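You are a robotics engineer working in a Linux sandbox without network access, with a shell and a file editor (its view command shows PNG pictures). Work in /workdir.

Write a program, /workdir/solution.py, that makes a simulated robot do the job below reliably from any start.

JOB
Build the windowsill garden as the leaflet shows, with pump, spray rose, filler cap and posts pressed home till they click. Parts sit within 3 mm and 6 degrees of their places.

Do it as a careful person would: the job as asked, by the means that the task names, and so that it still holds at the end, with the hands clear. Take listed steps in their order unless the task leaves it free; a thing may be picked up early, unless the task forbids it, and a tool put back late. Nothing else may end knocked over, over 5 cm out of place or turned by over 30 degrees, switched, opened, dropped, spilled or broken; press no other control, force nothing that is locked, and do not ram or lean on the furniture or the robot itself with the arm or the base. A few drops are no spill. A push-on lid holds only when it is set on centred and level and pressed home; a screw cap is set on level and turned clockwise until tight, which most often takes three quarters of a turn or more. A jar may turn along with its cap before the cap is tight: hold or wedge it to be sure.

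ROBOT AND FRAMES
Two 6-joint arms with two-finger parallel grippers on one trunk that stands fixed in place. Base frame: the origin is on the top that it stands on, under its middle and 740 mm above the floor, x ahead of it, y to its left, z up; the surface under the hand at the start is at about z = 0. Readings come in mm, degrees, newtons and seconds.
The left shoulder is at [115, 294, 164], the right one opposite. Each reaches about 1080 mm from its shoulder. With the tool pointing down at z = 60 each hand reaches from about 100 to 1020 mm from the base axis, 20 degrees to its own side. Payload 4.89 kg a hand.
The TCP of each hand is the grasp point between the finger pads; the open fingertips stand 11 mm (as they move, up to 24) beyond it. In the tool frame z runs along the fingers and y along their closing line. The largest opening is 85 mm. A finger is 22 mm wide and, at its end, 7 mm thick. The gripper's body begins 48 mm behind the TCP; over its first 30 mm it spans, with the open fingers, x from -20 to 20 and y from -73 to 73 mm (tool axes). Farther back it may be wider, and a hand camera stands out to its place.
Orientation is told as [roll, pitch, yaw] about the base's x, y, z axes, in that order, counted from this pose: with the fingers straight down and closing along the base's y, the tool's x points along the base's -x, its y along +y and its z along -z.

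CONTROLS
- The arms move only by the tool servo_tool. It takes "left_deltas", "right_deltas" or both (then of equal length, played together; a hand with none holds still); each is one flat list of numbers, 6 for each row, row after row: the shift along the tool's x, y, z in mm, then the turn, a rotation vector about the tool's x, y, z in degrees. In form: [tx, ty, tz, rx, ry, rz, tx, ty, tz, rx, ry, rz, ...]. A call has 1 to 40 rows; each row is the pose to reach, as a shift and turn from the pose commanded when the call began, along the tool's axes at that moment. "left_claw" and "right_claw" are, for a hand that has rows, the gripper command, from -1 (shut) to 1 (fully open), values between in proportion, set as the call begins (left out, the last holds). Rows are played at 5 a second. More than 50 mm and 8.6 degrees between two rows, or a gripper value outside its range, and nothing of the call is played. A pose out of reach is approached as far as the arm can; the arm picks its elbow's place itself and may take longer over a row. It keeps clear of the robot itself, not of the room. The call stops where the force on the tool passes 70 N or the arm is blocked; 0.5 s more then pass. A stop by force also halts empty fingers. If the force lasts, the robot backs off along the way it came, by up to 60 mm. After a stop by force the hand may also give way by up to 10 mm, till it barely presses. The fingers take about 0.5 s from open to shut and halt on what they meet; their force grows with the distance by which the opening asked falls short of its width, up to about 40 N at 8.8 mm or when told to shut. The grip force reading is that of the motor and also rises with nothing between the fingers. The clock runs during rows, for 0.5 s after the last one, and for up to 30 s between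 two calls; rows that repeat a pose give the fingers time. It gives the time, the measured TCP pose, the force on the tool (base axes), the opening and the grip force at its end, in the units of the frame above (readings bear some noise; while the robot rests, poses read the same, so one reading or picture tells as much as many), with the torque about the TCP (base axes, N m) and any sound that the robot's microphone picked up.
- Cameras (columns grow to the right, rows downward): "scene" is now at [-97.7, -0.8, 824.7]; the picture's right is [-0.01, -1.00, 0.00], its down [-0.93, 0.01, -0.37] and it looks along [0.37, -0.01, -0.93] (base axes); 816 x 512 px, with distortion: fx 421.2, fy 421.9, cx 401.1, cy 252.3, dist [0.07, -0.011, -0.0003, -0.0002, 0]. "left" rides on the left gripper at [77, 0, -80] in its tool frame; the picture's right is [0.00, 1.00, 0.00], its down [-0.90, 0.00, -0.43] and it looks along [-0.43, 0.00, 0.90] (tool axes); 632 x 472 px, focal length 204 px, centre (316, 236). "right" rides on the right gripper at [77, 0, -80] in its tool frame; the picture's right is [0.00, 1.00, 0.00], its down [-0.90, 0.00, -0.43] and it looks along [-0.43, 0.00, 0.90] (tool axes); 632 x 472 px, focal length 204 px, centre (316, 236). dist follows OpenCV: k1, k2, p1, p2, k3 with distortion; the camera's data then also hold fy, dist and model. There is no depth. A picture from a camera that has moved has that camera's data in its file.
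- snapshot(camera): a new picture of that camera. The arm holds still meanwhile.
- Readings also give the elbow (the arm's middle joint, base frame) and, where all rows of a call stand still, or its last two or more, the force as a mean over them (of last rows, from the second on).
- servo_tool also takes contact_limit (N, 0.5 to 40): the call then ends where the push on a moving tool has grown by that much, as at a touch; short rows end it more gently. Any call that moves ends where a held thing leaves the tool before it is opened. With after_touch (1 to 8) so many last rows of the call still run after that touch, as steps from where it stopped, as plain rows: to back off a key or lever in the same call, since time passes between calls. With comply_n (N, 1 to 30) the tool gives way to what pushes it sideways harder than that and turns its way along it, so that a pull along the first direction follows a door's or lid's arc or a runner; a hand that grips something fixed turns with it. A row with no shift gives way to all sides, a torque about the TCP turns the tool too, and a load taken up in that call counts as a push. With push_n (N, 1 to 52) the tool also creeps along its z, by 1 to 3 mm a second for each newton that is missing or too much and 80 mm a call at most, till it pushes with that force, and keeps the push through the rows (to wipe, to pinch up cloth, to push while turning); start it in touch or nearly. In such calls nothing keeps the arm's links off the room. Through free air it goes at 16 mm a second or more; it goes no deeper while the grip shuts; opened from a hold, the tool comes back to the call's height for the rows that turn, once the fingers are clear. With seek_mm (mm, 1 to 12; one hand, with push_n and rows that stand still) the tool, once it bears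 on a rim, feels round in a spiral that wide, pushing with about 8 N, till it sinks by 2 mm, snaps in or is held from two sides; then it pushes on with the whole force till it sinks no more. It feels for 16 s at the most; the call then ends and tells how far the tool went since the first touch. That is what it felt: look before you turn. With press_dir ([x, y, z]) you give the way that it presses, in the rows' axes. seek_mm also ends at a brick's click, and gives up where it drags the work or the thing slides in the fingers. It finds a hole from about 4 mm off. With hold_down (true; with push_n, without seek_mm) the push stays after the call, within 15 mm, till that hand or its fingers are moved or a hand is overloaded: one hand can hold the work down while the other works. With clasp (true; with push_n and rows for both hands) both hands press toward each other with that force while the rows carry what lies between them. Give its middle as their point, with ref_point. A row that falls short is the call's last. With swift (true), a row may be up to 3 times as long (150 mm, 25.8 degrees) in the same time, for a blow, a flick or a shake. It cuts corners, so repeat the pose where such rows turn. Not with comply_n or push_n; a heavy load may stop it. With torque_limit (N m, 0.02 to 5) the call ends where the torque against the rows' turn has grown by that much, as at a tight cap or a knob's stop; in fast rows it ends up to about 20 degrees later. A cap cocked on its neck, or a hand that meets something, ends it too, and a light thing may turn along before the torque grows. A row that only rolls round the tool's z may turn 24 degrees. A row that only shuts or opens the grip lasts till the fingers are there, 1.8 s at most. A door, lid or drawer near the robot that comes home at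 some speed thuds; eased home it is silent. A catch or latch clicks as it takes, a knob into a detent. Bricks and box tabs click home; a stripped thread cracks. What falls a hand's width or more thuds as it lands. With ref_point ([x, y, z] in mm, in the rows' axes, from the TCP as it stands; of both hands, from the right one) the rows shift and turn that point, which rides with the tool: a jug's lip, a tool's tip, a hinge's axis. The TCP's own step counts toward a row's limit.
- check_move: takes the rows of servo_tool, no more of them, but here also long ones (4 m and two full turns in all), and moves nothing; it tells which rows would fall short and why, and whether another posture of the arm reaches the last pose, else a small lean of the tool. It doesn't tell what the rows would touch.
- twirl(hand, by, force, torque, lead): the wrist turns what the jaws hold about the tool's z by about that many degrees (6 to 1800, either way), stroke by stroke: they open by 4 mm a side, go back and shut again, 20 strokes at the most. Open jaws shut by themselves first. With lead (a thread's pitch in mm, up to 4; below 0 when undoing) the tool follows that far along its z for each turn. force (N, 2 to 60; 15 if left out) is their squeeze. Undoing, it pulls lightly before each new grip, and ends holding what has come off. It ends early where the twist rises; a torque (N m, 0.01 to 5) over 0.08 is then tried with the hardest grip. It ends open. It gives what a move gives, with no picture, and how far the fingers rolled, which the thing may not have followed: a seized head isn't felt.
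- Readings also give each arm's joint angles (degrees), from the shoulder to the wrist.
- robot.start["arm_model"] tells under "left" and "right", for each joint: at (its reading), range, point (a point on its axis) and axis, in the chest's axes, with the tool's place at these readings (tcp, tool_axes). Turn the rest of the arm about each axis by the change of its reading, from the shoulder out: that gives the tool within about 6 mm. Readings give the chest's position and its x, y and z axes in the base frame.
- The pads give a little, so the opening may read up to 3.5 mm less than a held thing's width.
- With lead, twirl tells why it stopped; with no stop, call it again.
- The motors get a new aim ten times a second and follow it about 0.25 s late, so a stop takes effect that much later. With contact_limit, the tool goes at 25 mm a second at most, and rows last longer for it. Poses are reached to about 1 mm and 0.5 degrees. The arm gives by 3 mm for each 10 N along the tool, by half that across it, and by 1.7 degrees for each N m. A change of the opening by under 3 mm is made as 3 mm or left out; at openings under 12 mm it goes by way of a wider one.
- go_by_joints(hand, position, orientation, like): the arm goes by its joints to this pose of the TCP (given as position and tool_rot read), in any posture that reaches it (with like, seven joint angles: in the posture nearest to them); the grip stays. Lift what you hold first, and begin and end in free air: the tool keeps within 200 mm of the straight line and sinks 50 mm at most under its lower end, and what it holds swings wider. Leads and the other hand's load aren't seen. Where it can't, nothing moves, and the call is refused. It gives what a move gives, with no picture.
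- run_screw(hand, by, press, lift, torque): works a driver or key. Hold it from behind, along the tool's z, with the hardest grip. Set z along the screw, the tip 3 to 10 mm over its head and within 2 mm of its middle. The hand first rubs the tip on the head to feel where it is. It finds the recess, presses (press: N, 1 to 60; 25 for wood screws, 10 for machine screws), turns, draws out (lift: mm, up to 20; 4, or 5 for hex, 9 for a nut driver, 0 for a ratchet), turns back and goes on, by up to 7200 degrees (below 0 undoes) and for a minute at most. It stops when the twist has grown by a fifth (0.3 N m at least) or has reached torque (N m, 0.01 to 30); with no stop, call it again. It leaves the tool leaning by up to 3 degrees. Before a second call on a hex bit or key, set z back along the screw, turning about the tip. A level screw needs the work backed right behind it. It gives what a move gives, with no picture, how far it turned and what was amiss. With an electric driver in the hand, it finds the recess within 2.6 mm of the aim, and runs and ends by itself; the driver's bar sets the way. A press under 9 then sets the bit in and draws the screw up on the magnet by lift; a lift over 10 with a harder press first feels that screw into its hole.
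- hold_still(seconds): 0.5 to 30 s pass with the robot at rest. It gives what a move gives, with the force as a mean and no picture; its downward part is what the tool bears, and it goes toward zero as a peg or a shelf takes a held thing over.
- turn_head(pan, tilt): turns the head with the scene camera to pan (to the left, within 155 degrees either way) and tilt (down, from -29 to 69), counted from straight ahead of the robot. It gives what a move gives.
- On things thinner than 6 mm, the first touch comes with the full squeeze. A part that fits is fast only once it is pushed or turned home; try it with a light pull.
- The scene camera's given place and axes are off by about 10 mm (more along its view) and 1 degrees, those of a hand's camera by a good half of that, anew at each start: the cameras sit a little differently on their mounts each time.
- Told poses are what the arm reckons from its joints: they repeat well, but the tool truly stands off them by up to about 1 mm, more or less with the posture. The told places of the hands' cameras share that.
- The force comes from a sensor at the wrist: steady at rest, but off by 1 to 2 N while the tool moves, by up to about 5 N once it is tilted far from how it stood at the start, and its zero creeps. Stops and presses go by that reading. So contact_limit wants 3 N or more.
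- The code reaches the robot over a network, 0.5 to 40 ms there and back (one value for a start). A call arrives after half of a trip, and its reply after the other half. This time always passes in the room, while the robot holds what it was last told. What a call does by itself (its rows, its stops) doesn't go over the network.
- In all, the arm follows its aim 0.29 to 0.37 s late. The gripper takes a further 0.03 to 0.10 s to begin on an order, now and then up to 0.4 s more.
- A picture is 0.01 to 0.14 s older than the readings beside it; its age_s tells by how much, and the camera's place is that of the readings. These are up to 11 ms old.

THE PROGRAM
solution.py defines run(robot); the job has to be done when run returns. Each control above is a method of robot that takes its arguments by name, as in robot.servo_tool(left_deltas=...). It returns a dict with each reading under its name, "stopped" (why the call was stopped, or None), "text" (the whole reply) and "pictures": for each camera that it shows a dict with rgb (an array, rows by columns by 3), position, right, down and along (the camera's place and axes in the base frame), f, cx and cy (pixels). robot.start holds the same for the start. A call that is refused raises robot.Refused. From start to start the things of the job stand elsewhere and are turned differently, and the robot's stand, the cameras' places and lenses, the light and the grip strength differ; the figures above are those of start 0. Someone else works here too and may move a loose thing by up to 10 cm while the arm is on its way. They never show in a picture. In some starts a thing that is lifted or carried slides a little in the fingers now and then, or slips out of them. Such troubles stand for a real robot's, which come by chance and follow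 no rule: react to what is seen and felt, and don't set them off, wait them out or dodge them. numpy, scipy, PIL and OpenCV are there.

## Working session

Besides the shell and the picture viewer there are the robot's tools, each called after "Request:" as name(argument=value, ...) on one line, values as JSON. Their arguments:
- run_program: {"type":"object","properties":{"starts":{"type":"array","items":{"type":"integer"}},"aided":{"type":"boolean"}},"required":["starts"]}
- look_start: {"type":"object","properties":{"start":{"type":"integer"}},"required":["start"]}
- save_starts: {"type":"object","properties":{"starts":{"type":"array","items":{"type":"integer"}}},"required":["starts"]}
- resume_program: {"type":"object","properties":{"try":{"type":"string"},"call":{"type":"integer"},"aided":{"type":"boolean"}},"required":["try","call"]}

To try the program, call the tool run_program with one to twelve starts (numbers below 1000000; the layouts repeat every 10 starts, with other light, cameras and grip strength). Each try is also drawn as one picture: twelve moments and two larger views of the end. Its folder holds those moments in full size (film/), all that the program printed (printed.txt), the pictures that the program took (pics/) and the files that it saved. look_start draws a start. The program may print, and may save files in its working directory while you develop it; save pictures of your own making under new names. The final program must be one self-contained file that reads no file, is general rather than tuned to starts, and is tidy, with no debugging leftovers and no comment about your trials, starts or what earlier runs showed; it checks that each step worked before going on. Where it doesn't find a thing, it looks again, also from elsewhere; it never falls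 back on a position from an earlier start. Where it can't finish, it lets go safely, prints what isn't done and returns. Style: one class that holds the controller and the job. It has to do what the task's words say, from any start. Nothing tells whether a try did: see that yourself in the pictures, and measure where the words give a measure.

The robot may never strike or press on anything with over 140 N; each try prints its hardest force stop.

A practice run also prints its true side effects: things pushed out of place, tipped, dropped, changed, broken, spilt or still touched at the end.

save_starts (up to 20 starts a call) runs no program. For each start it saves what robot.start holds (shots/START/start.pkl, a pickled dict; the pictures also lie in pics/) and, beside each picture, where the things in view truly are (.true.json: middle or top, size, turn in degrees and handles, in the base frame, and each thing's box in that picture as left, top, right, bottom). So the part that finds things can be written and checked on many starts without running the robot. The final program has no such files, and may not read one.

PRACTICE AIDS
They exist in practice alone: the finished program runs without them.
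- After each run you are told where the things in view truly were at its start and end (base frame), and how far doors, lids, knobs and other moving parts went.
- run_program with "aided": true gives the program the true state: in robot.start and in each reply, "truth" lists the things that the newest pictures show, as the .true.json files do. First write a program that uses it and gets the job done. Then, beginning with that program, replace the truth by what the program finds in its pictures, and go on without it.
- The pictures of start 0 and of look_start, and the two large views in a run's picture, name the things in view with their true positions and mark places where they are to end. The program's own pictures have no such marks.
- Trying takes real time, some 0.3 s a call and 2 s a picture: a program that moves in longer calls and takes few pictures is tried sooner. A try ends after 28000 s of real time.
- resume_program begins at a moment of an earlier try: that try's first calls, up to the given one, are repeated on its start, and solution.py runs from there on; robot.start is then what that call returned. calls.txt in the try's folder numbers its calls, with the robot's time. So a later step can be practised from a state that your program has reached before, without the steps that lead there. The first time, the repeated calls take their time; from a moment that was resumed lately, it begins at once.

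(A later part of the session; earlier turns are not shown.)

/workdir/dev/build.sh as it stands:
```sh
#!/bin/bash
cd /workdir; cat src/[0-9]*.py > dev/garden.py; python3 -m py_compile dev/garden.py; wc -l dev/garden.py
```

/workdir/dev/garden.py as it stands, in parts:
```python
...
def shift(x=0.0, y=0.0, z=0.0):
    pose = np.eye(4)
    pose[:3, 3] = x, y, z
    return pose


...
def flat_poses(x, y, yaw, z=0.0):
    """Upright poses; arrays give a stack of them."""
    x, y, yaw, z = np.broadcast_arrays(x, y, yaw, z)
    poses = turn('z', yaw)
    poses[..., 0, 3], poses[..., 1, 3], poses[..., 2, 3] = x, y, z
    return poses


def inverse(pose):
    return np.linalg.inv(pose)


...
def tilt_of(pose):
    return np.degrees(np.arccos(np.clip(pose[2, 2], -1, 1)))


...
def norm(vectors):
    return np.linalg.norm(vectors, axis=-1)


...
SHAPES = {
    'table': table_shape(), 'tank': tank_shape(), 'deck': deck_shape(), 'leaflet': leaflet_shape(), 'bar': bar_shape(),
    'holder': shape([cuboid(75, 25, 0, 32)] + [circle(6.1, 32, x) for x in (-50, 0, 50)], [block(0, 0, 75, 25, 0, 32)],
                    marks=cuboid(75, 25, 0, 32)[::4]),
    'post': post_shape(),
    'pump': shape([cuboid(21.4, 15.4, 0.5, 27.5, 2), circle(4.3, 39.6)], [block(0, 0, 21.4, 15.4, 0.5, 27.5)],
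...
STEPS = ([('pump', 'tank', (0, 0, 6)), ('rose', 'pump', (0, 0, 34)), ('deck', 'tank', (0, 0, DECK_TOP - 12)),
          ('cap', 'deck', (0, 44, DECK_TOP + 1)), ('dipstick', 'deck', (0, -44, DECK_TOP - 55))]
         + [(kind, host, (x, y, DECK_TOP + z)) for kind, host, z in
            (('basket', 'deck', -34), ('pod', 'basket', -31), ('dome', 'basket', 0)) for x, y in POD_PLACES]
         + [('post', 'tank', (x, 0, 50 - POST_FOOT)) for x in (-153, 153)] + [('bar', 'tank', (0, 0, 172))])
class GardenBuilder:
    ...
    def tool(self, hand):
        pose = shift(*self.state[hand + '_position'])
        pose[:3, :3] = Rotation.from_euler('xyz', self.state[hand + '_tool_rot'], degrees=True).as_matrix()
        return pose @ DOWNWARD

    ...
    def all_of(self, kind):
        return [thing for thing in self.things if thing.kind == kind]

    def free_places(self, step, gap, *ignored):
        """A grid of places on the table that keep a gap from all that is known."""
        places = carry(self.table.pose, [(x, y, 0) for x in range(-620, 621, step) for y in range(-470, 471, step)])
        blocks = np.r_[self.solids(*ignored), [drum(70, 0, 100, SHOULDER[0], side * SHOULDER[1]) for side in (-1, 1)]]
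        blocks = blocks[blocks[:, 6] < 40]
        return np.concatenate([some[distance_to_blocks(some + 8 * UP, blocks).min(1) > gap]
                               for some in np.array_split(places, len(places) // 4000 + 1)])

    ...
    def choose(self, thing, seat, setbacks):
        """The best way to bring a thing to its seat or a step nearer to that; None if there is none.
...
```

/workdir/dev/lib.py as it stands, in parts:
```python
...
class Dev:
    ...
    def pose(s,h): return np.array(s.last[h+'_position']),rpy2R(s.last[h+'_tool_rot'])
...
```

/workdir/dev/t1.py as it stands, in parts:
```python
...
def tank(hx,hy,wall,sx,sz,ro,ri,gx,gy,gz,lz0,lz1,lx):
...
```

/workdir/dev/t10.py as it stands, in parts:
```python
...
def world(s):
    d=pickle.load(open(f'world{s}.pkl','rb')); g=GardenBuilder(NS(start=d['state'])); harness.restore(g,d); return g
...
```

```bash
cd /workdir && cat src/45_detect.py src/55_survey.py
```

```text
    # ------------------------------------------------------------------ finding things

    def balance(self, views, table):
        """Takes the table's colour as each camera sees it."""
        grid = carry(table.pose, [(x, y, 0) for x in range(-600, 601, 40) for y in range(-440, 441, 40)])
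        for hand in HANDS:
            seen = np.concatenate([self.sample(view.rgb, self.project(view, grid[self.in_sight(view, grid, ())]))
                                   for view in views if view.hand == hand])
            tone = np.log(seen[seen.max(1) < max(245, np.percentile(seen.max(1), 20))] + 12.0)
            self.table_tone[hand] = np.float32(np.median(tone - tone.mean(1, keepdims=True), 0))

    def tint(self, view, colour):
        """How much each pixel has of a colour; the step from the table to a thing of that colour is about 1."""
        if colour not in view.maps:
            tones = np.log(cv2.GaussianBlur(view.rgb, (0, 0), 0.6) + np.float32(12)) - self.table_tone[view.hand]
            red, green, blue = np.moveaxis(tones, -1, 0)
            hues = red - green, blue - (red + green) / 2
            share = np.prod([np.clip(np.minimum(hue - low, high - hue) / 0.16 + 0.5, 0, 1)
                             for hue, (low, high) in zip(hues, COLOURS[colour])], 0)
            view.maps[colour] = np.uint8(50 * np.maximum(share * (5.6 - green) / 0.7 if colour == 'black' else share, 0))
        return view.maps[colour] / np.float32(50)

    def silhouette(self, view, pose, form):
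        """Pixel places round the coloured part of a shape, and the outward directions there."""
        hulls = [cv2.convexHull(np.float32(self.project(view, carry(pose, piece))))[:, 0] for piece in form.pieces]
        found = []
        for hull in hulls:
            ring = np.r_[hull, hull[:1]]
            lengths = np.r_[0, np.cumsum(norm(np.diff(ring, axis=0)))]
            points = np.transpose([np.interp(np.arange(32) / 32 * lengths[-1], lengths, axis) for axis in ring.T])
            along = np.roll(points, -1, 0) - np.roll(points, 1, 0)
            outward = along[:, ::-1] * [1, -1] / np.maximum(norm(along), 1e-6)[:, None]
            found += [np.r_[point, way] for point, way in zip(points, outward)
                      if all(cv2.pointPolygonTest(other, tuple(point + 1.5 * way), False) < 0 for other in hulls)]
        return np.hsplit(np.reshape(found, (-1, 4)), 2)

    def fill(self, view, pose, form, offsets=((0, 0, 0),)):
        """The share of a shape's outline at which its colour ends, for each of some small shifts."""
        points, outward = self.silhouette(view, pose, form)
        middle = carry(pose, [form.middle])
        points = points + (self.project(view, middle + offsets) - self.project(view, middle))[:, None]
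        inner, outer, farther = (self.sample(self.tint(view, form.colour), points + reach * outward)
                                 for reach in (-1.7, 1.7, 4.5))
        seen = self.uncovered(view, points + 4.5 * outward)
        return (np.clip((inner - np.maximum(outer, farther)) / 0.45, 0, 1) * seen).sum(1) / (seen.sum(1) + 3)

    def remoteness(self, view, points):
        """The distance from the camera to points, counted as longer where the view of them is flat."""
        rays = self.camera(view)[:3, 3] - points
        return norm(rays) / np.clip(1.4 * rays[..., 2] / norm(rays), 0.1, 1)

    def shows(self, view, point, within=CLOSE):
        return self.remoteness(view, point) < within and self.in_sight(view, point[None], self.screens(view))[0]

    def witnesses(self, views, pose, form, *ignored):
        """The nearest few views that show most of a shape."""
        points = carry(pose, (form.paint[::len(form.paint) // 12 + 1] + form.middle) / 2 + UP)
        ranges = [self.remoteness(view, points.mean(0)) for view in views]
        found = [(distance, view) for distance, view in sorted(zip(ranges, views), key=lambda pair: pair[0])
                 if self.in_sight(view, points, self.screens(view, *ignored)).mean() > 0.6]
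        return [view for distance, view in found[:4] if distance < 2 * found[0][0]]

    def settle(self, views, pose, form, *ignored, reaches=(4, 3, 2, 1.5), leaning=False):
        """Fits a resting shape to the pictures; gives its pose and how well they bear it out."""
        spread = (5, 5, 5, 10, 10, 10) if leaning else (6, 6, 0, 0, 0, 0 if form.round and abs(pose[2, 2]) > 0.999 else 8)
        pose, support = self.fit(views, pose, form, spread, reaches, ignored, shift(*carry(pose, [form.middle])[0]))
        if len(form.ends):
            lengthwise = np.eye(3)[np.ptp(form.paint, axis=0).argmax()]
            poses = pose @ [shift(*way * lengthwise) for way in range(-110, 111)]
            pose, support = self.fit(views, poses[self.rate(views, poses, form.ends, 1).argmax()], form, spread,
                                     reaches[-3:], ignored)
        if form.colour is None or form.colour == 'metal' and tilt_of(pose) < 8:
            return pose, self.clarity(views, pose, form, *ignored)
        return pose, (support + np.mean([self.fill(view, pose, form) for view in views])) / 2

    def hints(self, views, form, stance, places):
        """For places on the table, how much the pictures speak for a shape there."""
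        middle, sizes = carry(stance, [form.middle])[0], np.ptp(form.paint, axis=0)
        compass = circle(1.0, 0)[::2, :2]
        total, weights = np.zeros(len(places)), np.full(len(places), 0.05)
        for view in views:
            eye = self.camera(view)[:3, 3]
            ranges = norm(places + middle - eye)
            near = self.in_sight(view, places + middle, ()) & (ranges < 800)
            if not near.any():
                continue
            if form.colour:
                pixels = self.project(view, places[near] + middle)[:, None]
                inner, outer = (self.sample(self.tint(view, form.colour), pixels + compass * (
                    size * view.focal[0] / ranges[near])[:, None, None]).mean(1)
                    for size in (0.3 * sizes.min(), 0.9 * min(sizes.max(), 2 * sizes.min())))
                values = np.clip(inner - outer, -0.3, 1.5)
            elif abs(stance[2, 2]) < 0.9:
                edges = form.edges[::4]
                values = np.max([self.edge_evidence(view, flat_poses(*places[near].T[:2], yaw, places[near, 2]) @ stance,
                                                    edges, 2)[0] for yaw in range(0, 180, 15)], 0) / len(edges)
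            else:
                toward = np.degrees(np.arctan2(*(eye - places[near]).T[1::-1]))
                edges = self.outline(form, np.array([400.0, 0, 500]))[::2]
                poses = flat_poses(*places[near].T[:2], toward, places[near, 2])
                values = self.edge_evidence(view, poses, edges, 1 + (eye[2] < 350))[0] / len(edges)
            weight = np.minimum(350 / self.remoteness(view, places[near]), 1) ** 2
            striking = np.flatnonzero(values > (0.2 if form.colour else 0.08))
            for some in np.array_split(striking, len(striking) // 200 + 1):
                weight[some] *= self.in_sight(view, places[near][some] + middle, self.screens(view))
            total[near] += weight * values
            weights[near] += weight
        return total / weights

    def lay(self, views, form, guesses, offsets):
        """The few guessed poses in which a shape best meets the pictures, each moved by the best of some offsets."""
        shifts, found = np.array([shift(*offset) for offset in offsets]), []
        for pose in guesses:
            poses, rating = shifts @ pose, 0
            for view in views:
                eye = carry(inverse(pose), [self.camera(view)[:3, 3]])[0]
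                edges = self.outline(form, eye)[::2]
                rating = rating + self.edge_evidence(view, poses, edges, 1 + (norm(eye) < 350))[0] / len(edges)
                if form.colour:
                    rating += self.fill(view, pose, form, shifts[:, :3, 3]) / 2
            found.append((rating.max(), poses[rating.argmax()]))
        return [pose for _, pose in sorted(found, key=lambda one: -one[0])[:4]]

    def identify(self, views, kind, stances, place):
        """Score, kind and pose of what best explains the pictures of a place: that part, or one that looks like it."""
        rivals = [(kind, stance) for stance in stances]
        rivals += [(RIVALS[kind], stance) for stance in SHAPES[RIVALS[kind]].stances[:2]] if kind in RIVALS else []
        views, found = self.witnesses(views, shift(*place) @ stances[0], SHAPES[kind]), [(0.0, kind, None)]
        for name, stance in rivals if views else ():
            form = SHAPES[name]
            yaws = [0] if form.round and abs(stance[2, 2]) > 0.99 else range(0, 360, 12)
            for guess in self.lay(views, form, flat_poses(*place[:2], yaws, place[2]) @ stance,
                                  product(range(-16, 17, 2), repeat=2)):
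                pose, score = self.settle(views, guess, form)
                found.append((score, name, pose))
        return max(found, key=lambda one: one[0])

    def sightings(self, views, kind, places, stances):
        """Score, kind and pose of what is seen at the places that most look like a kind of part."""
        form, found = SHAPES[kind], []
        rating = np.max([self.hints(views, form, stance, places) for stance in stances], 0)
        least = max(0.4 * rating.max(initial=0), 0.1 if form.colour else 0.04)
        while len(found) < 8 and rating.max(initial=0) > least:
            place = places[rating.argmax()]
            rating[norm(places - place) < 30] = 0
            found.append(self.identify(views, kind, stances, place))
        return [(score, name, pose) for score, name, pose in found
                if score > 0.35 and distance_to_blocks(carry(pose, [SHAPES[name].middle]), self.solids()).min() > 7]

    def leaning(self, views, kind, point):
        """Score, kind and pose of sightings near a point, for a part that may lean on something or stick in a hole."""
        form, found = SHAPES[kind], []
        centred = shift(*-form.middle)
        middles = np.array(list(product(range(-100, 101, 5), range(-100, 101, 5), range(10, 140, 5)))) + point * [1, 1, 0]
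        middles = np.concatenate([some[distance_to_blocks(some, self.solids()).min(1) > 3]
                                  for some in np.array_split(middles, 12)])
        rating = self.hints(views, form, centred, middles)
        turns = [turn('z', yaw) @ turn('y', tilt) @ turn('z', spin) for tilt in range(0, 181, 20)
                 for yaw in np.linspace(0, 360, int(1 + 17 * np.sin(np.radians(tilt))), endpoint=False)
                 for spin in range(0, 1 if form.round else 180, 45)]
        for _ in range(2):
            middle = middles[rating.argmax()]
            rating[norm(middles - middle) < 30] = -1
            seeing = self.witnesses(views, shift(*middle) @ centred, form)
            for guess in self.lay(seeing, form, shift(*middle) @ turns @ centred,
                                  product(range(-9, 10, 3), repeat=3)) if seeing else ():
                pose, score = self.settle(seeing, guess, form, reaches=(5, 4, 3, 2, 1.5), leaning=True)
                found.append((score - 0.06, kind, pose))
        return found

    def in_seats(self, views, kind):
        """Score, kind and pose of what is seen in the open seats of a part, should it have fallen into one."""
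        form, found = SHAPES[kind], []
        for seat in [self.tank.pose @ shift(*place) for name, _, place in STEPS if name == kind]:
            top = carry(seat, [form.blocks[:, 7].max() * UP])
            seeing = [view for view in views if self.shows(view, top[0])]
            if len(seeing) > 1:
                pose, support = self.fit(seeing, seat, form, (1.5, 1.5, 3, 0, 0, 0), (4, 2.5, 1.5))
                found.append((support + 0.08, kind, pose))
        return [one for one in found if one[0] > SURE]


    # ------------------------------------------------------------------ looking around

    def look_at(self, point, distance, hands=HANDS, ignored=()):
        """Takes a picture of a point from a side that it has not been seen from; None if there is no way to."""
        earlier = np.array([self.camera(view)[:3, 3] - point for view in self.views] + [1e4 * UP])
        earlier = earlier[norm(earlier) < 1.6 * distance]
        choices = []
        for hand in hands:
            yaw, pitch, stretch = (axis.ravel() for axis in np.meshgrid(np.arange(0, 360, 20), [-45, -20, 0, 20],
                                                                        [1.0, 1.3, 1.7]))
            poses = turn('z', yaw) @ turn('y', pitch) @ DOWNWARD
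            sights = poses[:, :3, :3] @ SIGHT
            eyes = point - sights * (distance * stretch)[:, None]
            poses[:, :3, 3] = eyes - poses[:, :3, :3] @ CAMERA
            joints = self.postures(hand, poses)
            for k in np.flatnonzero(np.isfinite(joints).all(1)):
                sameness = (-earlier @ sights[k] / norm(earlier)).max(initial=0.6)
                choices.append((np.abs((joints[k] - self.joints(hand)) * JOINT_WEIGHT).max() / 80 + 4 * stretch[k]
                                + abs(pitch[k] + 15) / 40 + 8 * sameness + (not self.parked(self.other(hand))),
                                hand, poses[k], joints[k], eyes[k]))
        blocks, solids, tries = self.obstacles(), self.solids(*ignored), 6
        for _, hand, pose, joints, eye in sorted(choices, key=lambda choice: choice[0])[:200]:
            if (distance_to_blocks(np.linspace(point, eye, 40)[3:], solids).min() > 3
                    and self.clearance(hand, joints, blocks, floor=PART_HEIGHT)[0] > TRAVEL_MARGIN + 5):
                if self.make_way(hand) and self.travel(hand, pose):
                    return self.snap(hand)
                tries -= 1
                if not tries:
                    break
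        return None

    def overview(self, turned):
        """Pictures all round from high up, with each hand in turn."""
        for hand in HANDS:
            self.park(self.other(hand))
            side = self.mirror(hand)
            for x, yaw, pitch in ((480, -75, 0), (480, 0, -22), (480, 80, 0), (400, 140, 8)):
                pose = shift(x, -150 - 2 * turned, 470) @ turn('z', yaw + turned) @ turn('y', pitch) @ DOWNWARD
                self.travel(hand, side @ pose @ side)
                self.snap(hand)

    def find_workplace(self):
        """Finds tank, deck, table and leaflet in the pictures so far, and sets the cameras right by them."""
        views, self.things, self.table = self.views, [], None
        self.mount = {hand: np.eye(4) for hand in HANDS}
        for kind in ('tank', 'deck'):
            self.add(kind, self.search(views, SHAPES[kind], shift(450, -50), (350, 560, 90), 16, 6, 4)[0])
        if min(self.calibrate(views, self.things, (8, 6, 4, 3, 2, 1.5)).values()) < 0.55:
            return False
        self.tank = self.things[0]
        # The tank stands toward the back of the table.
        poses = np.array([self.search(views, SHAPES['table'], self.tank.pose @ turn('z', flip) @ shift(y=-130),
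                                      (120, 100, 10), 15, 2, 4)[0] for flip in (0, 180)])
        self.table = self.add('table', poses[self.rate(views, poses, SHAPES['table'].marks, 2).argmax()])
        self.add('leaflet', self.search(views, SHAPES['leaflet'], self.table.pose @ shift(0, 200), (520, 200, 24),
                                        16, 6, 4)[0])
        self.calibrate(views, self.things, (4, 3, 2, 1.5))
        self.balance(views, self.table)
        return True

    def find_large(self, kind):
        """Finds a long thing that lies on the table, looking from elsewhere as long as the pictures leave a doubt."""
        form, self.sought = SHAPES[kind], []
        for _ in range(8):
            poses = self.search(self.views, form, self.table.pose, (620, 470, 90), 14, 6 if form.colour else 10, 4,
                                form.colour is not None)
            seen = [(self.witnesses(self.views, pose, form), pose) for pose in poses]
            pose, score = max([self.settle(views, pose, form, reaches=(6, 4, 3, 2, 1.5)) for views, pose in seen if views]
                              + [(None, 0)], key=lambda one: one[1])
            if score > SURE + 0.1:
                return self.add(kind, pose)
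            middle = carry(pose, [form.middle])[0] if score > 0.45 else None
            if middle is None or any(norm(middle - other) < 100 for other in self.sought):
                middle = self.least_seen()
            self.sought.append(middle)
            self.look_at(middle, 350)
        return None

    def least_seen(self):
        """The middle of the free part of the table that the pictures so far show worst."""
        places = self.free_places(50, 15) + 20 * UP
        seen = sum(self.in_sight(view, places, self.screens(view)) * (300 / norm(places - self.camera(view)[:3, 3])) ** 3
                   for view in self.views) + sum(norm(places - point) < 150 for point in self.sought)
        want = (norm(places[:, None] - places) < 180) @ (1 / (0.15 + seen))
        for ghost in self.ghosts[-1:]:
            want /= 300 + norm(places - ghost.pose[:3, 3])
        return places[want.argmax()]

    def missing(self, kind):
        return len(self.all_of(kind)) < SHAPES[kind].count

    def find_small(self, places, kinds, fallen):
        """Adds the missing parts that close pictures surely show, and gives the places of doubtful sightings.

        How a fallen part lies is believed only once it has been seen from three sides.
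        """
        found, doubts = [], []
        for kind in filter(self.missing, kinds):
            stances = SHAPES[kind].stances[kind == 'post':2 if kind == 'dome' else None]
            stances = stances if fallen else stances[kind == 'pump':][:1]
            found += self.sightings(self.views, kind, places, stances)
            if fallen and self.sought and sum(self.shows(view, self.sought[-1]) for view in self.views) > 2:
                found += self.in_seats(self.views, kind)
                if all(score < SURE + 0.15 or name != kind for score, name, _ in found):
                    found += [one for one in self.leaning(self.views, kind, self.sought[-1]) if one[0] > 0.35]
        for score, kind, pose in sorted(found, key=lambda one: -one[0]):
            middle = carry(pose, [SHAPES[kind].middle])[0]
            others = doubts + [carry(thing.pose, [thing.form.middle])[0] for thing in self.all_of(kind)]
            if self.missing(kind) and all(norm(middle - other) > 25 for other in others):
                sides = sum(self.shows(view, self.on_top(middle)) for view in self.views)
                if sides > 2 * fallen and score > SURE - 0.03 * fallen * min(sides - 1, 4):
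                    thing = self.add(kind, pose, fallen)
                    if fallen and kind in TELLING and (kind != 'dome' or tilt_of(pose) > 30):
                        self.orient(thing)
                elif len(doubts) < sum(SHAPES[kind].count - len(self.all_of(kind)) for kind in kinds):
                    doubts.append(middle)
        return doubts

    def hunt(self, kinds, fallen=False):
        """Looks at doubtful sightings and badly seen places until no part of these kinds is missing."""
        self.sought = []
        for _ in range(16):
            doubts = self.find_small(self.landing_places() if fallen else self.free_places(5, 6), kinds, fallen)
            if not any(map(self.missing, kinds)):
                break
            doubts += [carry(ghost.pose, [ghost.form.middle])[0] for ghost in self.ghosts[::-1] if ghost.kind in kinds]
            doubts = [point for point in map(self.on_top, doubts)
                      if sum(norm(point - other) < 30 for other in self.sought) < 2 + fallen]
            known, doubts = len(self.views), doubts[:1] if fallen else doubts
            for point in sorted(doubts, key=lambda place: place[1]):
                if not any(self.shows(view, point, CLOSE - 30) for view in self.views[known:]):
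                    self.look_at(point, 190 if fallen else 230)
            self.sought += doubts or [self.least_seen()]
            if not doubts:
                self.look_at(self.sought[-1], 330)

    def orient(self, thing):
        """Turns a thing over or round if the pictures show its telling marks that way."""
        flip, marks = TELLING[thing.kind]
        views = self.witnesses(self.views, thing.pose, thing.form, thing)

        def evidence(pose):
            matches = [self.match_edges(view, pose, marks, 1.5, self.screens(view, thing)) for view in views]
            if marks.colour:
                return sum(self.sample(self.tint(match.view, marks.colour), match.pixels).sum() for match in matches)
            return (self.support(matches) - PRESENT) * sum(len(match.edges) for match in matches)

        turned = self.settle(views, thing.pose @ flip, thing.form, thing)[0] if views else thing.pose
        thing.pose = max((thing.pose, turned), key=evidence)

    def find_posts(self, holder, least=0.0):
        """Adds the missing posts that stand in the holder."""
        form = SHAPES['post']
        poses = [holder.pose @ shift(x, 0, 32 - POST_FOOT) for x in (-50, 0, 50)]
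        fits = [self.settle(views, pose, form, reaches=(2, 1.5)) for pose in poses
                for views in [self.witnesses(self.views, pose, form)] if views]
        for pose, score in sorted(fits, key=lambda one: -one[1]):
            if self.missing('post') and score > least and all(norm(pose - post.pose).max() > 20 for post in self.all_of('post')):
                self.add('post', pose)

    def seek(self, kind):
        """Looks for what is missing of a kind, first where it last was."""
        self.views = []
        for ghost in self.ghosts:
            for _ in range(2 * (ghost.kind == kind and kind not in SMALL_PARTS)):
                self.look_at(self.on_top(carry(ghost.pose, [ghost.form.middle])[0]), 300)
        if kind == 'post':
            self.seek_holder()
        if kind not in LONG_PARTS:
            self.hunt([kind], True)
        elif self.find_large(kind) and kind == 'deck':
            self.look_at(self.things[-1].pose[:3, 3] + 15 * UP, 220, ignored=self.things[-1:])
            self.orient(self.things[-1])

    def seek_holder(self):
        """Looks for missing posts in their holder, which may have been moved."""
        for holder in self.all_of('holder'):
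            views = self.witnesses(self.views, holder.pose, holder.form, holder)
            if views and not self.confirm(holder, views[:1], SURE):
                for post in self.all_of('post'):
                    if post.seat is None and tilt_of(post.pose) < 8:
                        self.lose(post)
        holder = self.find_large('holder') if self.missing('holder') else self.all_of('holder')[0]
        if holder:
            self.find_posts(holder, SURE - 0.08)

    def seek_garden(self):
        """Finds the garden again, should it have been moved."""
        base, self.views = self.base(), []
        seated = [thing for thing in self.things if thing.seat is not None]
        for _ in range(3):
            self.look_at(base.pose[:3, 3] + 50 * UP, 380, ignored=seated)
        poses = self.search(self.views, base.form, base.pose, (130, 130, 48), 12, 6, 4)
        fits = [(base.pose, 0.5)]
        for pose in poses:
            self.move_garden(pose)
            fits.append(self.fit(self.views, pose, base.form, (6, 6, 0, 0, 0, 4), (6, 4, 3, 2, 1.5), [base]))
        self.move_garden(max(fits, key=lambda one: one[1])[0])

    def survey(self):
        """Finds everything on the table and calibrates the hand cameras on tank and deck."""
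        for hand in HANDS:
            self.rise(hand)
        for turned in (0, 30, -30):
            self.overview(turned)
            if self.find_workplace():
                break
        else:
            return False
        deck, holder = self.all_of('deck')[0], self.find_large('holder')
        if holder is None:
            return False
        self.find_posts(holder)
        for hand in HANDS[::-1]:
            for thing, height, count in ((self.tank, 50, 4), (deck, 15, 1)):
                for _ in range(count):
                    self.look_at(thing.pose[:3, 3] + height * UP, 220, [hand], [thing])
        self.tank.pose = max(self.tank.pose @ turn('z', [0, 180]), key=lambda pose: sum(
            self.fill(view, pose, self.tank.form)[0] for view in self.views if (inverse(pose) @ self.camera(view))[1, 3] < -120))
        self.orient(deck)
        self.calibrate(self.views, [self.tank, deck, holder], (3, 2, 1.5, 1.5))
        self.tank.seat = np.eye(4)
        self.find_large('bar')
        self.hunt(SMALL_PARTS)
        return True
```

```bash
cd /workdir && cat src/30_motion.py src/50_world.py dev/harness.py; cat /tmp/solution_stub.py; cat dev/t10.py
```

```text
    # ------------------------------------------------------------------ readings and motion

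    @staticmethod
    def other(hand):
        return 'left' if hand == 'right' else 'right'

    def tool(self, hand):
        pose = shift(*self.state[hand + '_position'])
        pose[:3, :3] = Rotation.from_euler('xyz', self.state[hand + '_tool_rot'], degrees=True).as_matrix()
        return pose @ DOWNWARD

    def joints(self, hand):
        return np.delete(np.array(self.state[hand + '_joint angles'], float), 2)

    def opening(self, hand):
        return float(self.state[hand + '_finger_gap'])

    def force(self, hand):
        return np.array(self.state.get(hand + '_mean force', self.state[hand + '_ft_force']), float)

    def load(self, hand):
        """The force on a hand beyond what it read when it last rested in free air."""
        return self.force(hand) - self.unloaded[hand]

    def call(self, control, **arguments):
        self.state = getattr(self.robot, control)(**arguments)
        self.heard += self.state.get('heard') or ''

    def rest(self, hand):
        """Lets a hand come to rest in free air."""
        self.call('hold_still', seconds=0.5)
        self.aim[hand], self.unloaded[hand] = self.tool(hand), self.force(hand)

    def play(self, hand, poses, opening=None, **options):
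        """Plays tool poses as the rows of servo_tool; tells why it was stopped, or None."""
        if opening is not None:
            options[hand + '_claw'] = float(np.clip(2 * opening / FULL_OPENING - 1, -1, 1))
        while len(poses):
            rows = np.array([untwist(inverse(self.aim[hand]) @ pose) for pose in poses[:40]])
            # Near half a turn the rotation vectors of the rows jump apart, so a new call begins there.
            count = 1 + np.append(norm(np.diff(rows[:, 3:], axis=0)) > 8.3, True).argmax()
            options[hand + '_deltas'] = [round(float(value), 4) for value in rows[:count].ravel()]
            self.call('servo_tool', **options)
            self.aim[hand], poses, stopped = poses[count - 1], poses[count:], self.state['stopped']
            if stopped:
                self.aim[hand] = self.tool(hand) @ shift(*-GIVE * (self.load(hand) @ self.tool(hand)[:3, :3]))
                if self.carried and 'left the tool' in stopped:
                    raise InterruptedError(stopped)
                return stopped
            if OUT_OF_REACH in self.state['text']:
                self.rest(hand)
                return OUT_OF_REACH
        return None

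    def glide(self, hand, goal, step=20.0, **options):
        """Moves the tool along a straight line."""
        start = self.aim[hand]
        move = untwist(inverse(start) @ goal)
        count = int(max(norm(move[:3]) / step, norm(move[3:]) / 5.0)) + 1
        return self.play(hand, [start @ twist(move * k / count) for k in range(1, count + 1)] + [goal], **options)

    def set_opening(self, hand, opening):
        return self.play(hand, [self.aim[hand]] * 3, opening)

    def follow(self, hand, way, pace):
        """Moves along corner points in joint space, easing into each; pace is the longest row in mm."""
        rows = []
        for start, end in zip(way, way[1:]):
            joints = self.between(start, end, 0.5)
            poses = self.links(hand, joints)[-1]
            steps = np.array([untwist(inverse(a) @ b) for a, b in zip(poses, poses[1:])])
            effort = np.max([norm(steps[:, :3]) / pace, norm(steps[:, 3:]) / 7.0,
                             np.abs(np.diff(joints, axis=0)).max(1) / 9.0], 0)
            done = np.r_[0, np.cumsum(effort)]
            speeds = np.r_[0.35, 0.7, np.ones(max(int(done[-1]) - 1, 0)), 0.7, 0.35]
            shares = np.interp(np.cumsum(speeds) / speeds.sum() * done[-1], done, np.linspace(0, 1, len(done)))
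            rows += list(self.links(hand, start + shares[:, None] * (end - start))[-1])
        return self.play(hand, rows + rows[-1:])

    def travel(self, hand, goal, load=None):
        """Takes the tool to a pose on a way that is clear of all that is known."""
        target = self.postures(hand, goal)[0]
        for _ in range(2 if np.isfinite(target).all() else 0):
            way = self.plan(hand, target, load)
            stopped = self.follow(hand, way, 45.0 if load is None else 35.0) if way else OUT_OF_REACH
            if stopped != OUT_OF_REACH:
                return stopped is None
        return False

    def parked(self, hand, posture=PARKED):
        return np.abs(self.joints(hand) - posture).max() < 3

    def park(self, hand, posture=PARKED):
        return self.parked(hand, posture) or self.travel(hand, self.links(hand, posture)[-1][0])

    def make_way(self, hand, beside=PARKED):
        """Parks the other arm, if need be after this one."""
        return self.park(self.other(hand), beside) or self.park(hand) and self.park(self.other(hand), beside)

    def rise(self, hand):
        """Lifts a hand straight out of surroundings that are not known yet."""
        pose = self.tool(hand)
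        inward = carry(self.mirror(hand), [SHOULDER])[0, :2] - pose[:2, 3]
        drawn = inward * max(1 - 560 / norm(inward), 0)
        self.glide(hand, shift(z=max(340 - pose[2, 3], 0)) @ pose, 40)
        self.glide(hand, shift(*drawn, 470 - pose[2, 3]) @ pose, 40)

    # ------------------------------------------------------------------ what is known of the surroundings

    @staticmethod
    def blocks_of(kind, pose):
        """Upright blocks that cover a thing at a pose."""
        blocks = SHAPES[kind].blocks.copy()
        middles = carry(pose, np.c_[blocks[:, :2], blocks[:, 6:].mean(1)])
        half = np.c_[blocks[:, 3:5], (blocks[:, 7] - blocks[:, 6]) / 2]
        yaw = heading(pose)
        if tilt_of(pose) > 8:
            yaw = np.degrees(np.arctan2(pose[1, 2], pose[0, 2]))
            half[:, :2] += blocks[:, 5:6]
            half = half @ np.abs(turn('z', -yaw) @ pose)[:3, :3].T
            blocks[:, 5] = 0
        return np.c_[middles[:, :2], np.full(len(blocks), yaw), half[:, :2], blocks[:, 5],
                     middles[:, 2] - half[:, 2], middles[:, 2] + half[:, 2]]

    def solids(self, *ignored):
        kept = [thing for thing in self.things if not any(thing is other for other in ignored)]
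        return np.concatenate([MAST] + [self.blocks_of(thing.kind, thing.pose) for thing in kept])

    def obstacles(self, *ignored):
        """Lost things still count where they were; until the table is found, so does all low space ahead."""
        if self.table is None:
            return np.r_[MAST, [block(1000, 0, 650, 1500, 0, 420)]]
        return np.concatenate([self.solids(self.carried, *ignored)]
                              + [self.blocks_of(ghost.kind, ghost.pose) for ghost in self.ghosts])

    def screens(self, view, *ignored):
        """All that may hide something in a picture, the arms included."""
        if 'arms' not in view.maps:
            view.maps['arms'] = np.array([
                drum(0.9 * radius, z - 0.8 * radius, z + 0.8 * radius, x, y) for hand in HANDS
                for centres, radii in self.arm_balls(hand, view.joints[hand], FULL_OPENING)[:4 + (hand != view.hand)]
                for (x, y, z), radius in zip(centres[0], radii) if radius > 15])
        return np.r_[self.solids(*ignored), view.maps['arms']]

    def add(self, kind, pose, fallen=False):
        self.things.append(SimpleNamespace(kind=kind, form=SHAPES[kind], pose=pose, seat=None, fallen=fallen))
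        if not self.missing(kind):
            self.ghosts = [ghost for ghost in self.ghosts if ghost.kind != kind]
        return self.things[-1]

    def lose(self, thing):
        self.things = [other for other in self.things if other is not thing]
        self.ghosts = [ghost for ghost in self.ghosts if ghost is not thing] + [thing]

    def all_of(self, kind):
        return [thing for thing in self.things if thing.kind == kind]

    def free_places(self, step, gap, *ignored):
        """A grid of places on the table that keep a gap from all that is known."""
        places = carry(self.table.pose, [(x, y, 0) for x in range(-620, 621, step) for y in range(-470, 471, step)])
        blocks = np.r_[self.solids(*ignored), [drum(70, 0, 100, SHOULDER[0], side * SHOULDER[1]) for side in (-1, 1)]]
        blocks = blocks[blocks[:, 6] < 40]
        return np.concatenate([some[distance_to_blocks(some + 8 * UP, blocks).min(1) > gap]
                               for some in np.array_split(places, len(places) // 4000 + 1)])

    def landing_places(self):
        """A fine grid of places where a part that has fallen may lie: on the table, on the deck or in the open tank."""
        places = [self.free_places(5, 6)]
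        for thing in self.all_of('deck') + [self.tank] * (self.base() is self.tank):
            level = thing.form.blocks[0, 7]
            grid = carry(thing.pose, list(product(range(-135, 136, 5), range(-65, 66, 5), [level])))
            places.append(grid[distance_to_blocks(grid + 8 * UP, self.solids()).min(1) > 6])
        return np.concatenate(places)

    def on_top(self, point):
        """A point, raised out of whatever low thing stands there."""
        column = point + np.arange(160, -1, -5)[:, None] * UP
        free = np.logical_and.accumulate(distance_to_blocks(column, self.solids()).min(1) > 7)
        return column[max(free.sum() - 1, 0)]

    def base(self):
        """The large part of the garden that is best seen from above."""
        return next((deck for deck in self.all_of('deck') if deck.seat is not None), self.tank)

    def move_garden(self, pose):
        """Takes a new pose of the garden's base, for all that is seated."""
        change = pose @ inverse(self.base().pose)
        for thing in self.things:
            if thing.seat is not None:
                thing.pose = change @ thing.pose

import sys, os; sys.path.insert(0,'/workdir/dev')
os.environ.setdefault('OMP_NUM_THREADS','1'); os.environ.setdefault('OPENBLAS_NUM_THREADS','1')
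import pickle, time, resource
from garden import *
import garden as G
cv2.setNumThreads(1)
class Counter:
    """counts robot calls and remembers the newest truth"""
    def __init__(s,robot): s._r=robot; s.n=0; s.truth=None; s.start=robot.start; s.Refused=robot.Refused; s.f=open('replies.txt','w')
    def __getattr__(s,name):
        f=getattr(s._r,name)
        def call(**k):
            s.n+=1; r=f(**k); s.truth=r.get('truth',s.truth)
            if name not in('snapshot',): print('#',s.n,name,{a:(b if not a.endswith('deltas') else (len(b)//6,b[-6:])) for a,b in k.items()},'\n',r.get('text'),file=s.f,flush=True)
            return r
        return call
class Rec(GardenBuilder):
    def __init__(s,robot):
        super().__init__(Counter(robot)); s.nviews=0; s.t0=time.time(); s.tag=''; s.logf=open('log.txt','w'); s.vf=open('views.seq','wb')
    def log(s,*a):
        print(f"[{s.robot.n} t{s.state['time']:.0f}]",*[np.round(x,2) if isinstance(x,(float,np.floating,np.ndarray)) else x for x in a],file=s.logf,flush=True)
    def snap(s,hand):
        v=super().snap(hand); v.truth=s.robot.truth; v.tag=s.tag; v.time=s.state['time']; v.index=s.nviews; v.call=s.robot.n; s.nviews+=1
        d=dict(vars(v)); d['maps']={}; d['rgb']=None; d['things']=[(t.kind,t.pose.copy()) for t in s.things]; d['mount']=dict(s.mount); pickle.dump(d,s.vf); s.vf.flush(); return v
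    def dump(s,name='state.pkl'):
        pickle.dump(dict(mount=s.mount,tone=s.table_tone,things=[{k:v for k,v in vars(t).items() if k!='form'} for t in s.things],call=s.robot.n,state={k:v for k,v in s.state.items() if k!='pictures'}),open(name,'wb'))
    def restore(s,path):
        d=pickle.load(open(path,'rb')); restore(s,d)
    def usage(s):
        u=resource.getrusage(resource.RUSAGE_SELF); return f"sim {s.state['time']:.0f}s real {time.time()-s.t0:.0f}s cpu {u.ru_utime:.0f}s mem {u.ru_maxrss//1024}MB calls {s.robot.n} pics {s.nviews}"
def restore(s,d):
    s.mount=d['mount']; s.table_tone=d['tone']; s.things=[SimpleNamespace(form=SHAPES[t['kind']],**{'fallen':False,**t}) for t in d['things']]
    s.tank=s.all_of('tank')[0]; s.table=s.all_of('table')[0]
def short(x):
    if isinstance(x,SimpleNamespace):
        if hasattr(x,'kind'): return f"<{x.kind} {x.pose[:3,3].round(1)}>"
        if hasattr(x,'rgb'): return f"v{getattr(x,'index','?')}"
        if hasattr(x,'held'): return f"[{x.hand} c{x.cost:.1f} {'seat' if x.seated else 'relay'} w{x.width} held{untwist(inverse(DOWNWARD)@x.held).round(1)} end{x.end[:3,3].round(0)}]"
        return 'ns'
    if isinstance(x,np.ndarray): return str(untwist(x).round(2)) if x.shape==(4,4) else (str(x.round(1)) if x.size<=6 else f'arr{x.shape}')
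    if isinstance(x,(float,np.floating)): return f'{x:.2f}'
    if isinstance(x,(list,tuple)): return '('+' '.join(short(y) for y in x[:6])+')'
    return str(x)
def traced(name):
    f=getattr(GardenBuilder,name)
    def w(s,*a,**k):
        d=s.depth=getattr(s,'depth',0)+1; old=s.tag; s.tag=name
        r='RAISED'
        try: r=f(s,*a,**k)
        finally: s.depth=d-1; s.tag=old; s.log('  '*d+name,*[short(x) for x in a],'->',short(r))
        return r
    setattr(Rec,name,w)
np.set_printoptions(suppress=True,linewidth=200)
for n in ('install take confirm note_grip register carry_to set_down insert hunt find_small look_at lose find_large find_workplace press push_on lid_on_top leaning in_seats verify recover seek seek_garden put_back lower preview catches find_seat').split():
    if hasattr(GardenBuilder,n): traced(n)
_fit=GardenBuilder.fit
def fit(s,views,pose,form,*a,**k):
    r=_fit(s,views,pose,form,*a,**k)
    if hasattr(form,'middle') and s.tag in('note_grip','register','insert','confirm','verify','find_seat','preview','seek_garden'):
        kind=[n for n in SHAPES if SHAPES[n] is form]; ax=a[3] if len(a)>3 else np.eye(4)
        d=ax[:3,:3].T@(carry(r[0],[form.middle])[0]-carry(pose,[form.middle])[0]); rot=ax[:3,:3].T@untwist(r[0]@inverse(pose))[3:]
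        s.log('  '*(s.depth+1)+'fit',*kind,short(views),'moved',d,rot,'sup',r[1])
    return r
Rec.fit=fit
def check_grip(s,thing,plan,view):
    before=view.tool@plan.held; GardenBuilder.check_grip(s,thing,plan,view); f=thing.form
    dm=s.pads(view)[:3,:3].T@(carry(thing.pose,[f.middle])-carry(before,[f.middle]))[0]
    sup=[s.support([s.match_edges(view,p,plan.seen,1.5,s.screens(view,thing))]) for p in(before,thing.pose)]
    s.log('  '*(s.depth+1)+'check_grip',short(view),np.array(sup))
    if norm(dm)>0.01: s.log('NOTE slid',dm.round(1),round(norm(untwist(thing.pose@inverse(before))[3:]),1))
Rec.check_grip=check_grip
_play=GardenBuilder.play
def play(s,hand,poses,opening=None,**o):
    r=_play(s,hand,poses,opening,**o); e=s.tool(hand)[:3,3]-poses[-1][:3,3]
    if r or o or opening is not None or norm(e)>1.5: s.log('  '*(getattr(s,'depth',0)+1)+'play',hand[0],len(poses),opening,o,'err',e,'F',s.load(hand),'gap',s.opening(hand),s.state[hand+'_gripper_force'],(r or '')[29:75] or r or '',s.state.get('heard') or '')
    return r
Rec.play=play
_attempt=GardenBuilder.attempt
def attempt(s,thing,plan,host):
    s.tries=getattr(s,'tries',0)+1
    if s.tries>s.most: raise RuntimeError('too many attempts')
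    return _attempt(s,thing,plan,host)
Rec.attempt=attempt; Rec.most=7
_add=GardenBuilder.add
def add(s,kind,pose,fallen=False):
    if s.tank is not None and s.tank.seat is not None and (fallen or kind in('deck','bar','post')):
        m=carry(pose,[SHAPES[kind].middle])[0]; T=[t for v in s.views for t in getattr(v,'truth',None) or [] if kind in t['name'] and norm(t['centre']-m)<45]
        s.log('NOTE found',kind,m.round(),f'tilt{tilt_of(pose):.0f}',*[f"true{t['centre']}t{t['tilt']}" for t in T[-1:]])
    return _add(s,kind,pose,fallen)
Rec.add=add
class Clumsy(Rec):
    """fault injection: lets each step's part go once on its way"""
    most=9; kinds=SMALL_PARTS+('post',); chance=1.0
    def install(s,kind,*a):
        s.rng=getattr(s,'rng',None) or np.random.default_rng(int(time.time()*1000)%100000)
        s.armed=kind in s.kinds and s.rng.random()<(s.chance if SHAPES[kind].count==4 else 1); return Rec.install(s,kind,*a)
    def play(s,hand,poses,opening=None,**o):
        if s.tag=='carry_to' and s.armed and s.carried:
            s.armed=False; k=s.rng.integers(0,len(poses)-1); w=s.opening(hand)
            if k: Rec.play(s,hand,poses[:k])
            Rec.play(s,hand,poses[k:k+3],min(w+8,85)); s.log('NOTE let fall at',carry(inverse(s.tank.pose),[s.tool(hand)[:3,3]])[0].round())
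            raise InterruptedError('test')
        return Rec.play(s,hand,poses,opening,**o)
def job(robot,*a,**k):
    import traceback
    try: job_(robot,*a,**k)
    except Exception as e:
        traceback.print_exc(file=open('crash.txt','w')); print('CRASH',repr(e)[:150])
def job_(robot,first=0,last=99,resume=None,cls=Rec):
    g=cls(robot); fails=0
    if resume: g.restore(resume)
    else:
        ok=g.survey(); print('survey',ok,g.usage(),[k for k in SHAPES if g.missing(k)])
    for k,step in list(enumerate(STEPS))[first:last]:
        g.dump(f'state{k}.pkl'); g.log('STEP',k,*step); g.tries=0
        try: ok=g.install(*step)
        except RuntimeError: ok=False
        if not ok:
            print('FAILED step',k,step); g.log('NOTE FAILED')
            if cls is Rec or step[0] in('pump','deck') or fails>1: break
            fails+=1; SHAPES[step[0]].count=len(g.all_of(step[0])); g.ghosts=[]
        for t in g.robot.truth or []:
            c=carry(inverse(g.tank.pose),[t['centre']])[0]
            if t['name'].split()[-1]==step[0] and norm(c[:2]-step[2][:2])<25: g.log('TRUTH',t['name'],c,t['foot_top_z'],'tilt',t['tilt'],'yaw',wrap(t['yaw']-heading(g.tank.pose)))
    for h in HANDS: g.park(h)
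    g.dump(); print(g.usage())
import sys; sys.path.insert(0,'/workdir/dev')
from harness import *
def run(robot): job(robot)
from meas import *
import harness,time
def world(s):
    d=pickle.load(open(f'world{s}.pkl','rb')); g=GardenBuilder(NS(start=d['state'])); harness.restore(g,d); return g
if __name__=='__main__':
  for s in map(int,sys.argv[1:]):
    g=world(s); out=[]; t0=time.time()
    for kind,host,P in STEPS:
        seat=g.tank.pose@shift(*P)
        for k in range(4):
            L=sorted([t for t in g.all_of(kind) if t.seat is None],key=lambda t:norm(t.pose[:2,3]-[60,0])); c=None
            for t in L:
                c=g.choose(t,seat,0)
                if c: break
                out.append(f'NONE-{kind}{t.pose[:2,3].round()}')
            if not c: L[0].pose=seat; L[0].seat=seat; break
            tl=np.degrees(np.arccos(-c.tool[2,2]))
            out.append(f"{kind[:3]}{'' if c.seated else '>'}{c.hand[0].upper()}{c.cost:.0f}"+(f't{tl:.0f}' if tl>1 else '')+('' if c.beside[0]==PARKED[0] else f'p{c.beside[0]:.0f}'))
            t.pose=c.end
            if c.seated: t.seat=seat; break
    print(s,*out,f'{time.time()-t0:.0f}s',flush=True)
```

```bash
cd /workdir && dev/build.sh && cd dev && export OMP_NUM_THREADS=1 && (timeout 560 python3 t10.py 0 1 2 3 4 > /tmp/t10a.txt 2>&1 & timeout 560 python3 t10.py 5 6 7 8 9 > /tmp/t10b.txt 2>&1; wait); cat /tmp/t10a.txt /tmp/t10b.txt
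```

```text
1870 dev/garden.py
0 pum>L27t30 pumL4 rosR3 decR3 capL5 dipR6 basL8 basL6 basL5 basL5 podR8p25 podR5 podR5 podR5 domL6 domL6 domR3 domR7p25 posR3 posR2 barR6 8s
1 pum>R28 pum>R19t30 pumR3 rosR3 decR3 capR4 dipR5 basR5 basR5 basR5 bas>R14t15 basR5 podR5 pod>L19t42 podR5 pod>R16t30 podR5 pod>R19t42 podR5 domR3 domR3 domL4 domR3 posR2 posR2 bar>L16p25 barL3 21s
2 pum>L22t62 pumL4 rosL4 decR3 capL4 dipL6 basR8p25 basR8 basR5 basL5 podR4 podR5 podR5 podL5 domL7t15 domL4 domR7 domR5 posR2 posR2 bar>R15 barL4 10s
3 pum>R19t52 pumR3 ros>R12t15 rosR3 decR3 capR4 dipR5 basR5 basR5 basL5 bas>R19t42 basR5 podR4 podR5 pod>R14t15 podR4 pod>R16t30 podR4 domR4 domR3 domR3 domL3 posR2 posR2 barL7p25 17s
4 pum>L24t42 pumR3 ros>R13t15 rosR3 decR3 capL5 dipL7 basL7 basR5 basL6 basL6 podR8p25 podL5 podL6 podL5 domR4 domR6p25 domR4 domL12t15p-75 posR2 posR2 bar>L24t15p-75 barL3 10s
5 pum>L32 pum>L22t52 pumR3 rosL3 decR2 capR4 dipR7 basR6 basR5 basL5 basL5 podR4 podR5 podL5 pod>L16t15 podL5 domR3 domL4 domR3 domL3 posR2 posR2 barR5 12s
6 pum>L41t30 pum>L33t52 pumL10 rosL4 decR3 capL5 dipL7 basR8p25 basR5 basR5 basL5 podR5 podL5 podL5 podL5 domL7 domR12t15 domR4 domR9t15 posR3 posR3 barR8 13s
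7 pum>L28 pum>L20t42 pumR3 rosL3 decR3 capL4 dipR6 basR5 basR5 basR5 bas>R17t30 basL5 podR5 pod>R14t15 podR4 pod>L14t15 podL5 pod>R19t42 podL5 domR3 domR2 domL3 domR3 posR2 posR2 bar>R12 barR2 18s
8 pum>R29 pum>R20t30 pumR3 rosR3 decL4 capL4 dipR5 basR5 basR5 basR5 basL6 podR4 podR5 podR5 podL6 domR4 domL4 domR10 dom>R19t30 domR3 posR3 posR3 barR10 17s
9 pum>R31t15 pum>L20t30 pumR3 rosR3 decR3 capR4 dipR5 basR5 basL5 basL5 bas>L18t30 basR5 podR4 pod>R17t30 podR4 pod>L14t15 podL5 pod>L21t52 podL5 domR4 domR3 dom>R17t30 domR2 domR3 posR2 posR2 barR3 20s
```

```bash
cd /workdir/dev && export OMP_NUM_THREADS=1 && cat > t50.py <<'E'
from t10 import *
rng=np.random.default_rng(1)
for s in map(int,sys.argv[1:]):
  for kind in 'rose cap dipstick basket pod dome post'.split():
    for si in range(1,len(SHAPES[kind].stances)):
      g=world(s); out=[]; t0=time.time()
      # seat everything before
      for k,host,P in STEPS:
        if k==kind: break
        t=[t for t in g.all_of(k) if t.seat is None][0]; t.pose=g.tank.pose@shift(*P); t.seat=shift(*P)
      seat=g.tank.pose@shift(*P); t=g.all_of(kind)[0]
      pl=g.free_places(20,45); pl=pl[norm(pl-g.tank.pose[:3,3])<330]; p=pl[rng.integers(len(pl))]
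      t.pose=flat_poses(p[0],p[1],[rng.uniform(0,360)],0)[0]@t.form.stances[si]
      for k in range(6):
        c=g.choose(t,seat,0)
        if not c: out.append('NONE'); break
        tl=np.degrees(np.arccos(-c.tool[2,2])); te=np.degrees(np.arccos(-(c.end@inverse(c.held))[2,2]))
        out.append(f"{'seat' if c.seated else '>'}{c.hand[0].upper()}c{c.cost:.0f}w{c.width:.0f}t{tl:.0f}-{te:.0f}({tilt_of(c.end):.0f})")
        t.pose=c.end
        if c.seated: break
      print(s,kind,si,p[:2].round(),*out,f'{time.time()-t0:.0f}s',flush=True)
E
(timeout 500 python3 t50.py 0 > /tmp/a.txt 2>&1 & timeout 500 python3 t50.py 3 > /tmp/b.txt 2>&1; wait); cat /tmp/a.txt /tmp/b.txt
```

```text
0 rose 1 [476.   2.] >Lc21w28t15-59(0) seatLc4w28t0-0(0) 4s
0 rose 2 [541. -74.] NONE 2s
0 cap 1 [ 402. -220.] >Rc20w31t52-38(0) seatRc4w31t0-0(0) 4s
0 cap 2 [ 0. 95.] >Rc44w31t52-38(90) >Lc20w31t62-28(0) seatRc4w31t0-0(0) 7s
0 dipstick 1 [ 567. -105.] >Rc20w21t30-55(0) seatRc5w21t0-0(0) 5s
0 dipstick 2 [ 283. -111.] >Lc39w21t42-48(90) >Lc21w21t62-28(0) seatRc5w21t0-0(0) 9s
0 basket 1 [334. 381.] >Rc20w48t15-60(0) seatRc5w48t0-0(0) 4s
0 basket 2 [421. 403.] NONE 3s
0 pod 1 [ 337. -144.] >Rc20w33t52-34(0) seatLc5w33t0-0(0) 5s
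0 pod 2 [554. -89.] NONE 3s
0 dome 1 [391. 377.] >Lc18w55t62-28(0) seatRc3w55t0-0(0) 5s
0 dome 2 [473. -26.] >Rc36w55t62-28(90) >Lc19w55t62-28(0) seatRc3w55t0-0(0) 10s
0 post 1 [ 291. -183.] seatLc14w14t30-60(0) 2s
3 rose 1 [544. 139.] >Rc17w28t30-44(0) seatRc3w28t0-0(0) 7s
3 rose 2 [541. -21.] NONE 3s
3 cap 1 [404. 141.] >Rc20w31t52-38(0) seatRc4w31t0-0(0) 5s
3 cap 2 [ 275. -336.] >Rc37w31t42-48(90) >Rc19w31t52-38(0) seatRc4w31t0-0(0) 9s
3 dipstick 1 [ 596. -302.] >Rc21w21t30-55(0) seatRc5w21t0-0(0) 4s
3 dipstick 2 [404. 141.] >Rc37w21t42-48(90) >Rc20w21t30-60(0) seatRc5w21t0-0(0) 12s
3 basket 1 [703.  76.] >Rc18w48t15-60(0) seatRc5w48t0-0(0) 8s
3 basket 2 [821. -47.] NONE 4s
3 pod 1 [ 416. -299.] >Rc20w33t30-56(0) seatRc4w33t0-0(0) 4s
3 pod 2 [ 595. -362.] NONE 3s
3 dome 1 [781. -46.] >Lc18w55t30-60(0) seatRc2w55t0-0(0) 6s
3 dome 2 [ 576. -302.] >Rc34w55t42-48(90) >Lc18w55t52-38(0) seatLc3w55t0-0(0) 13s
3 post 1 [ 315. -337.] seatRc14w14t42-48(0) 1s
```

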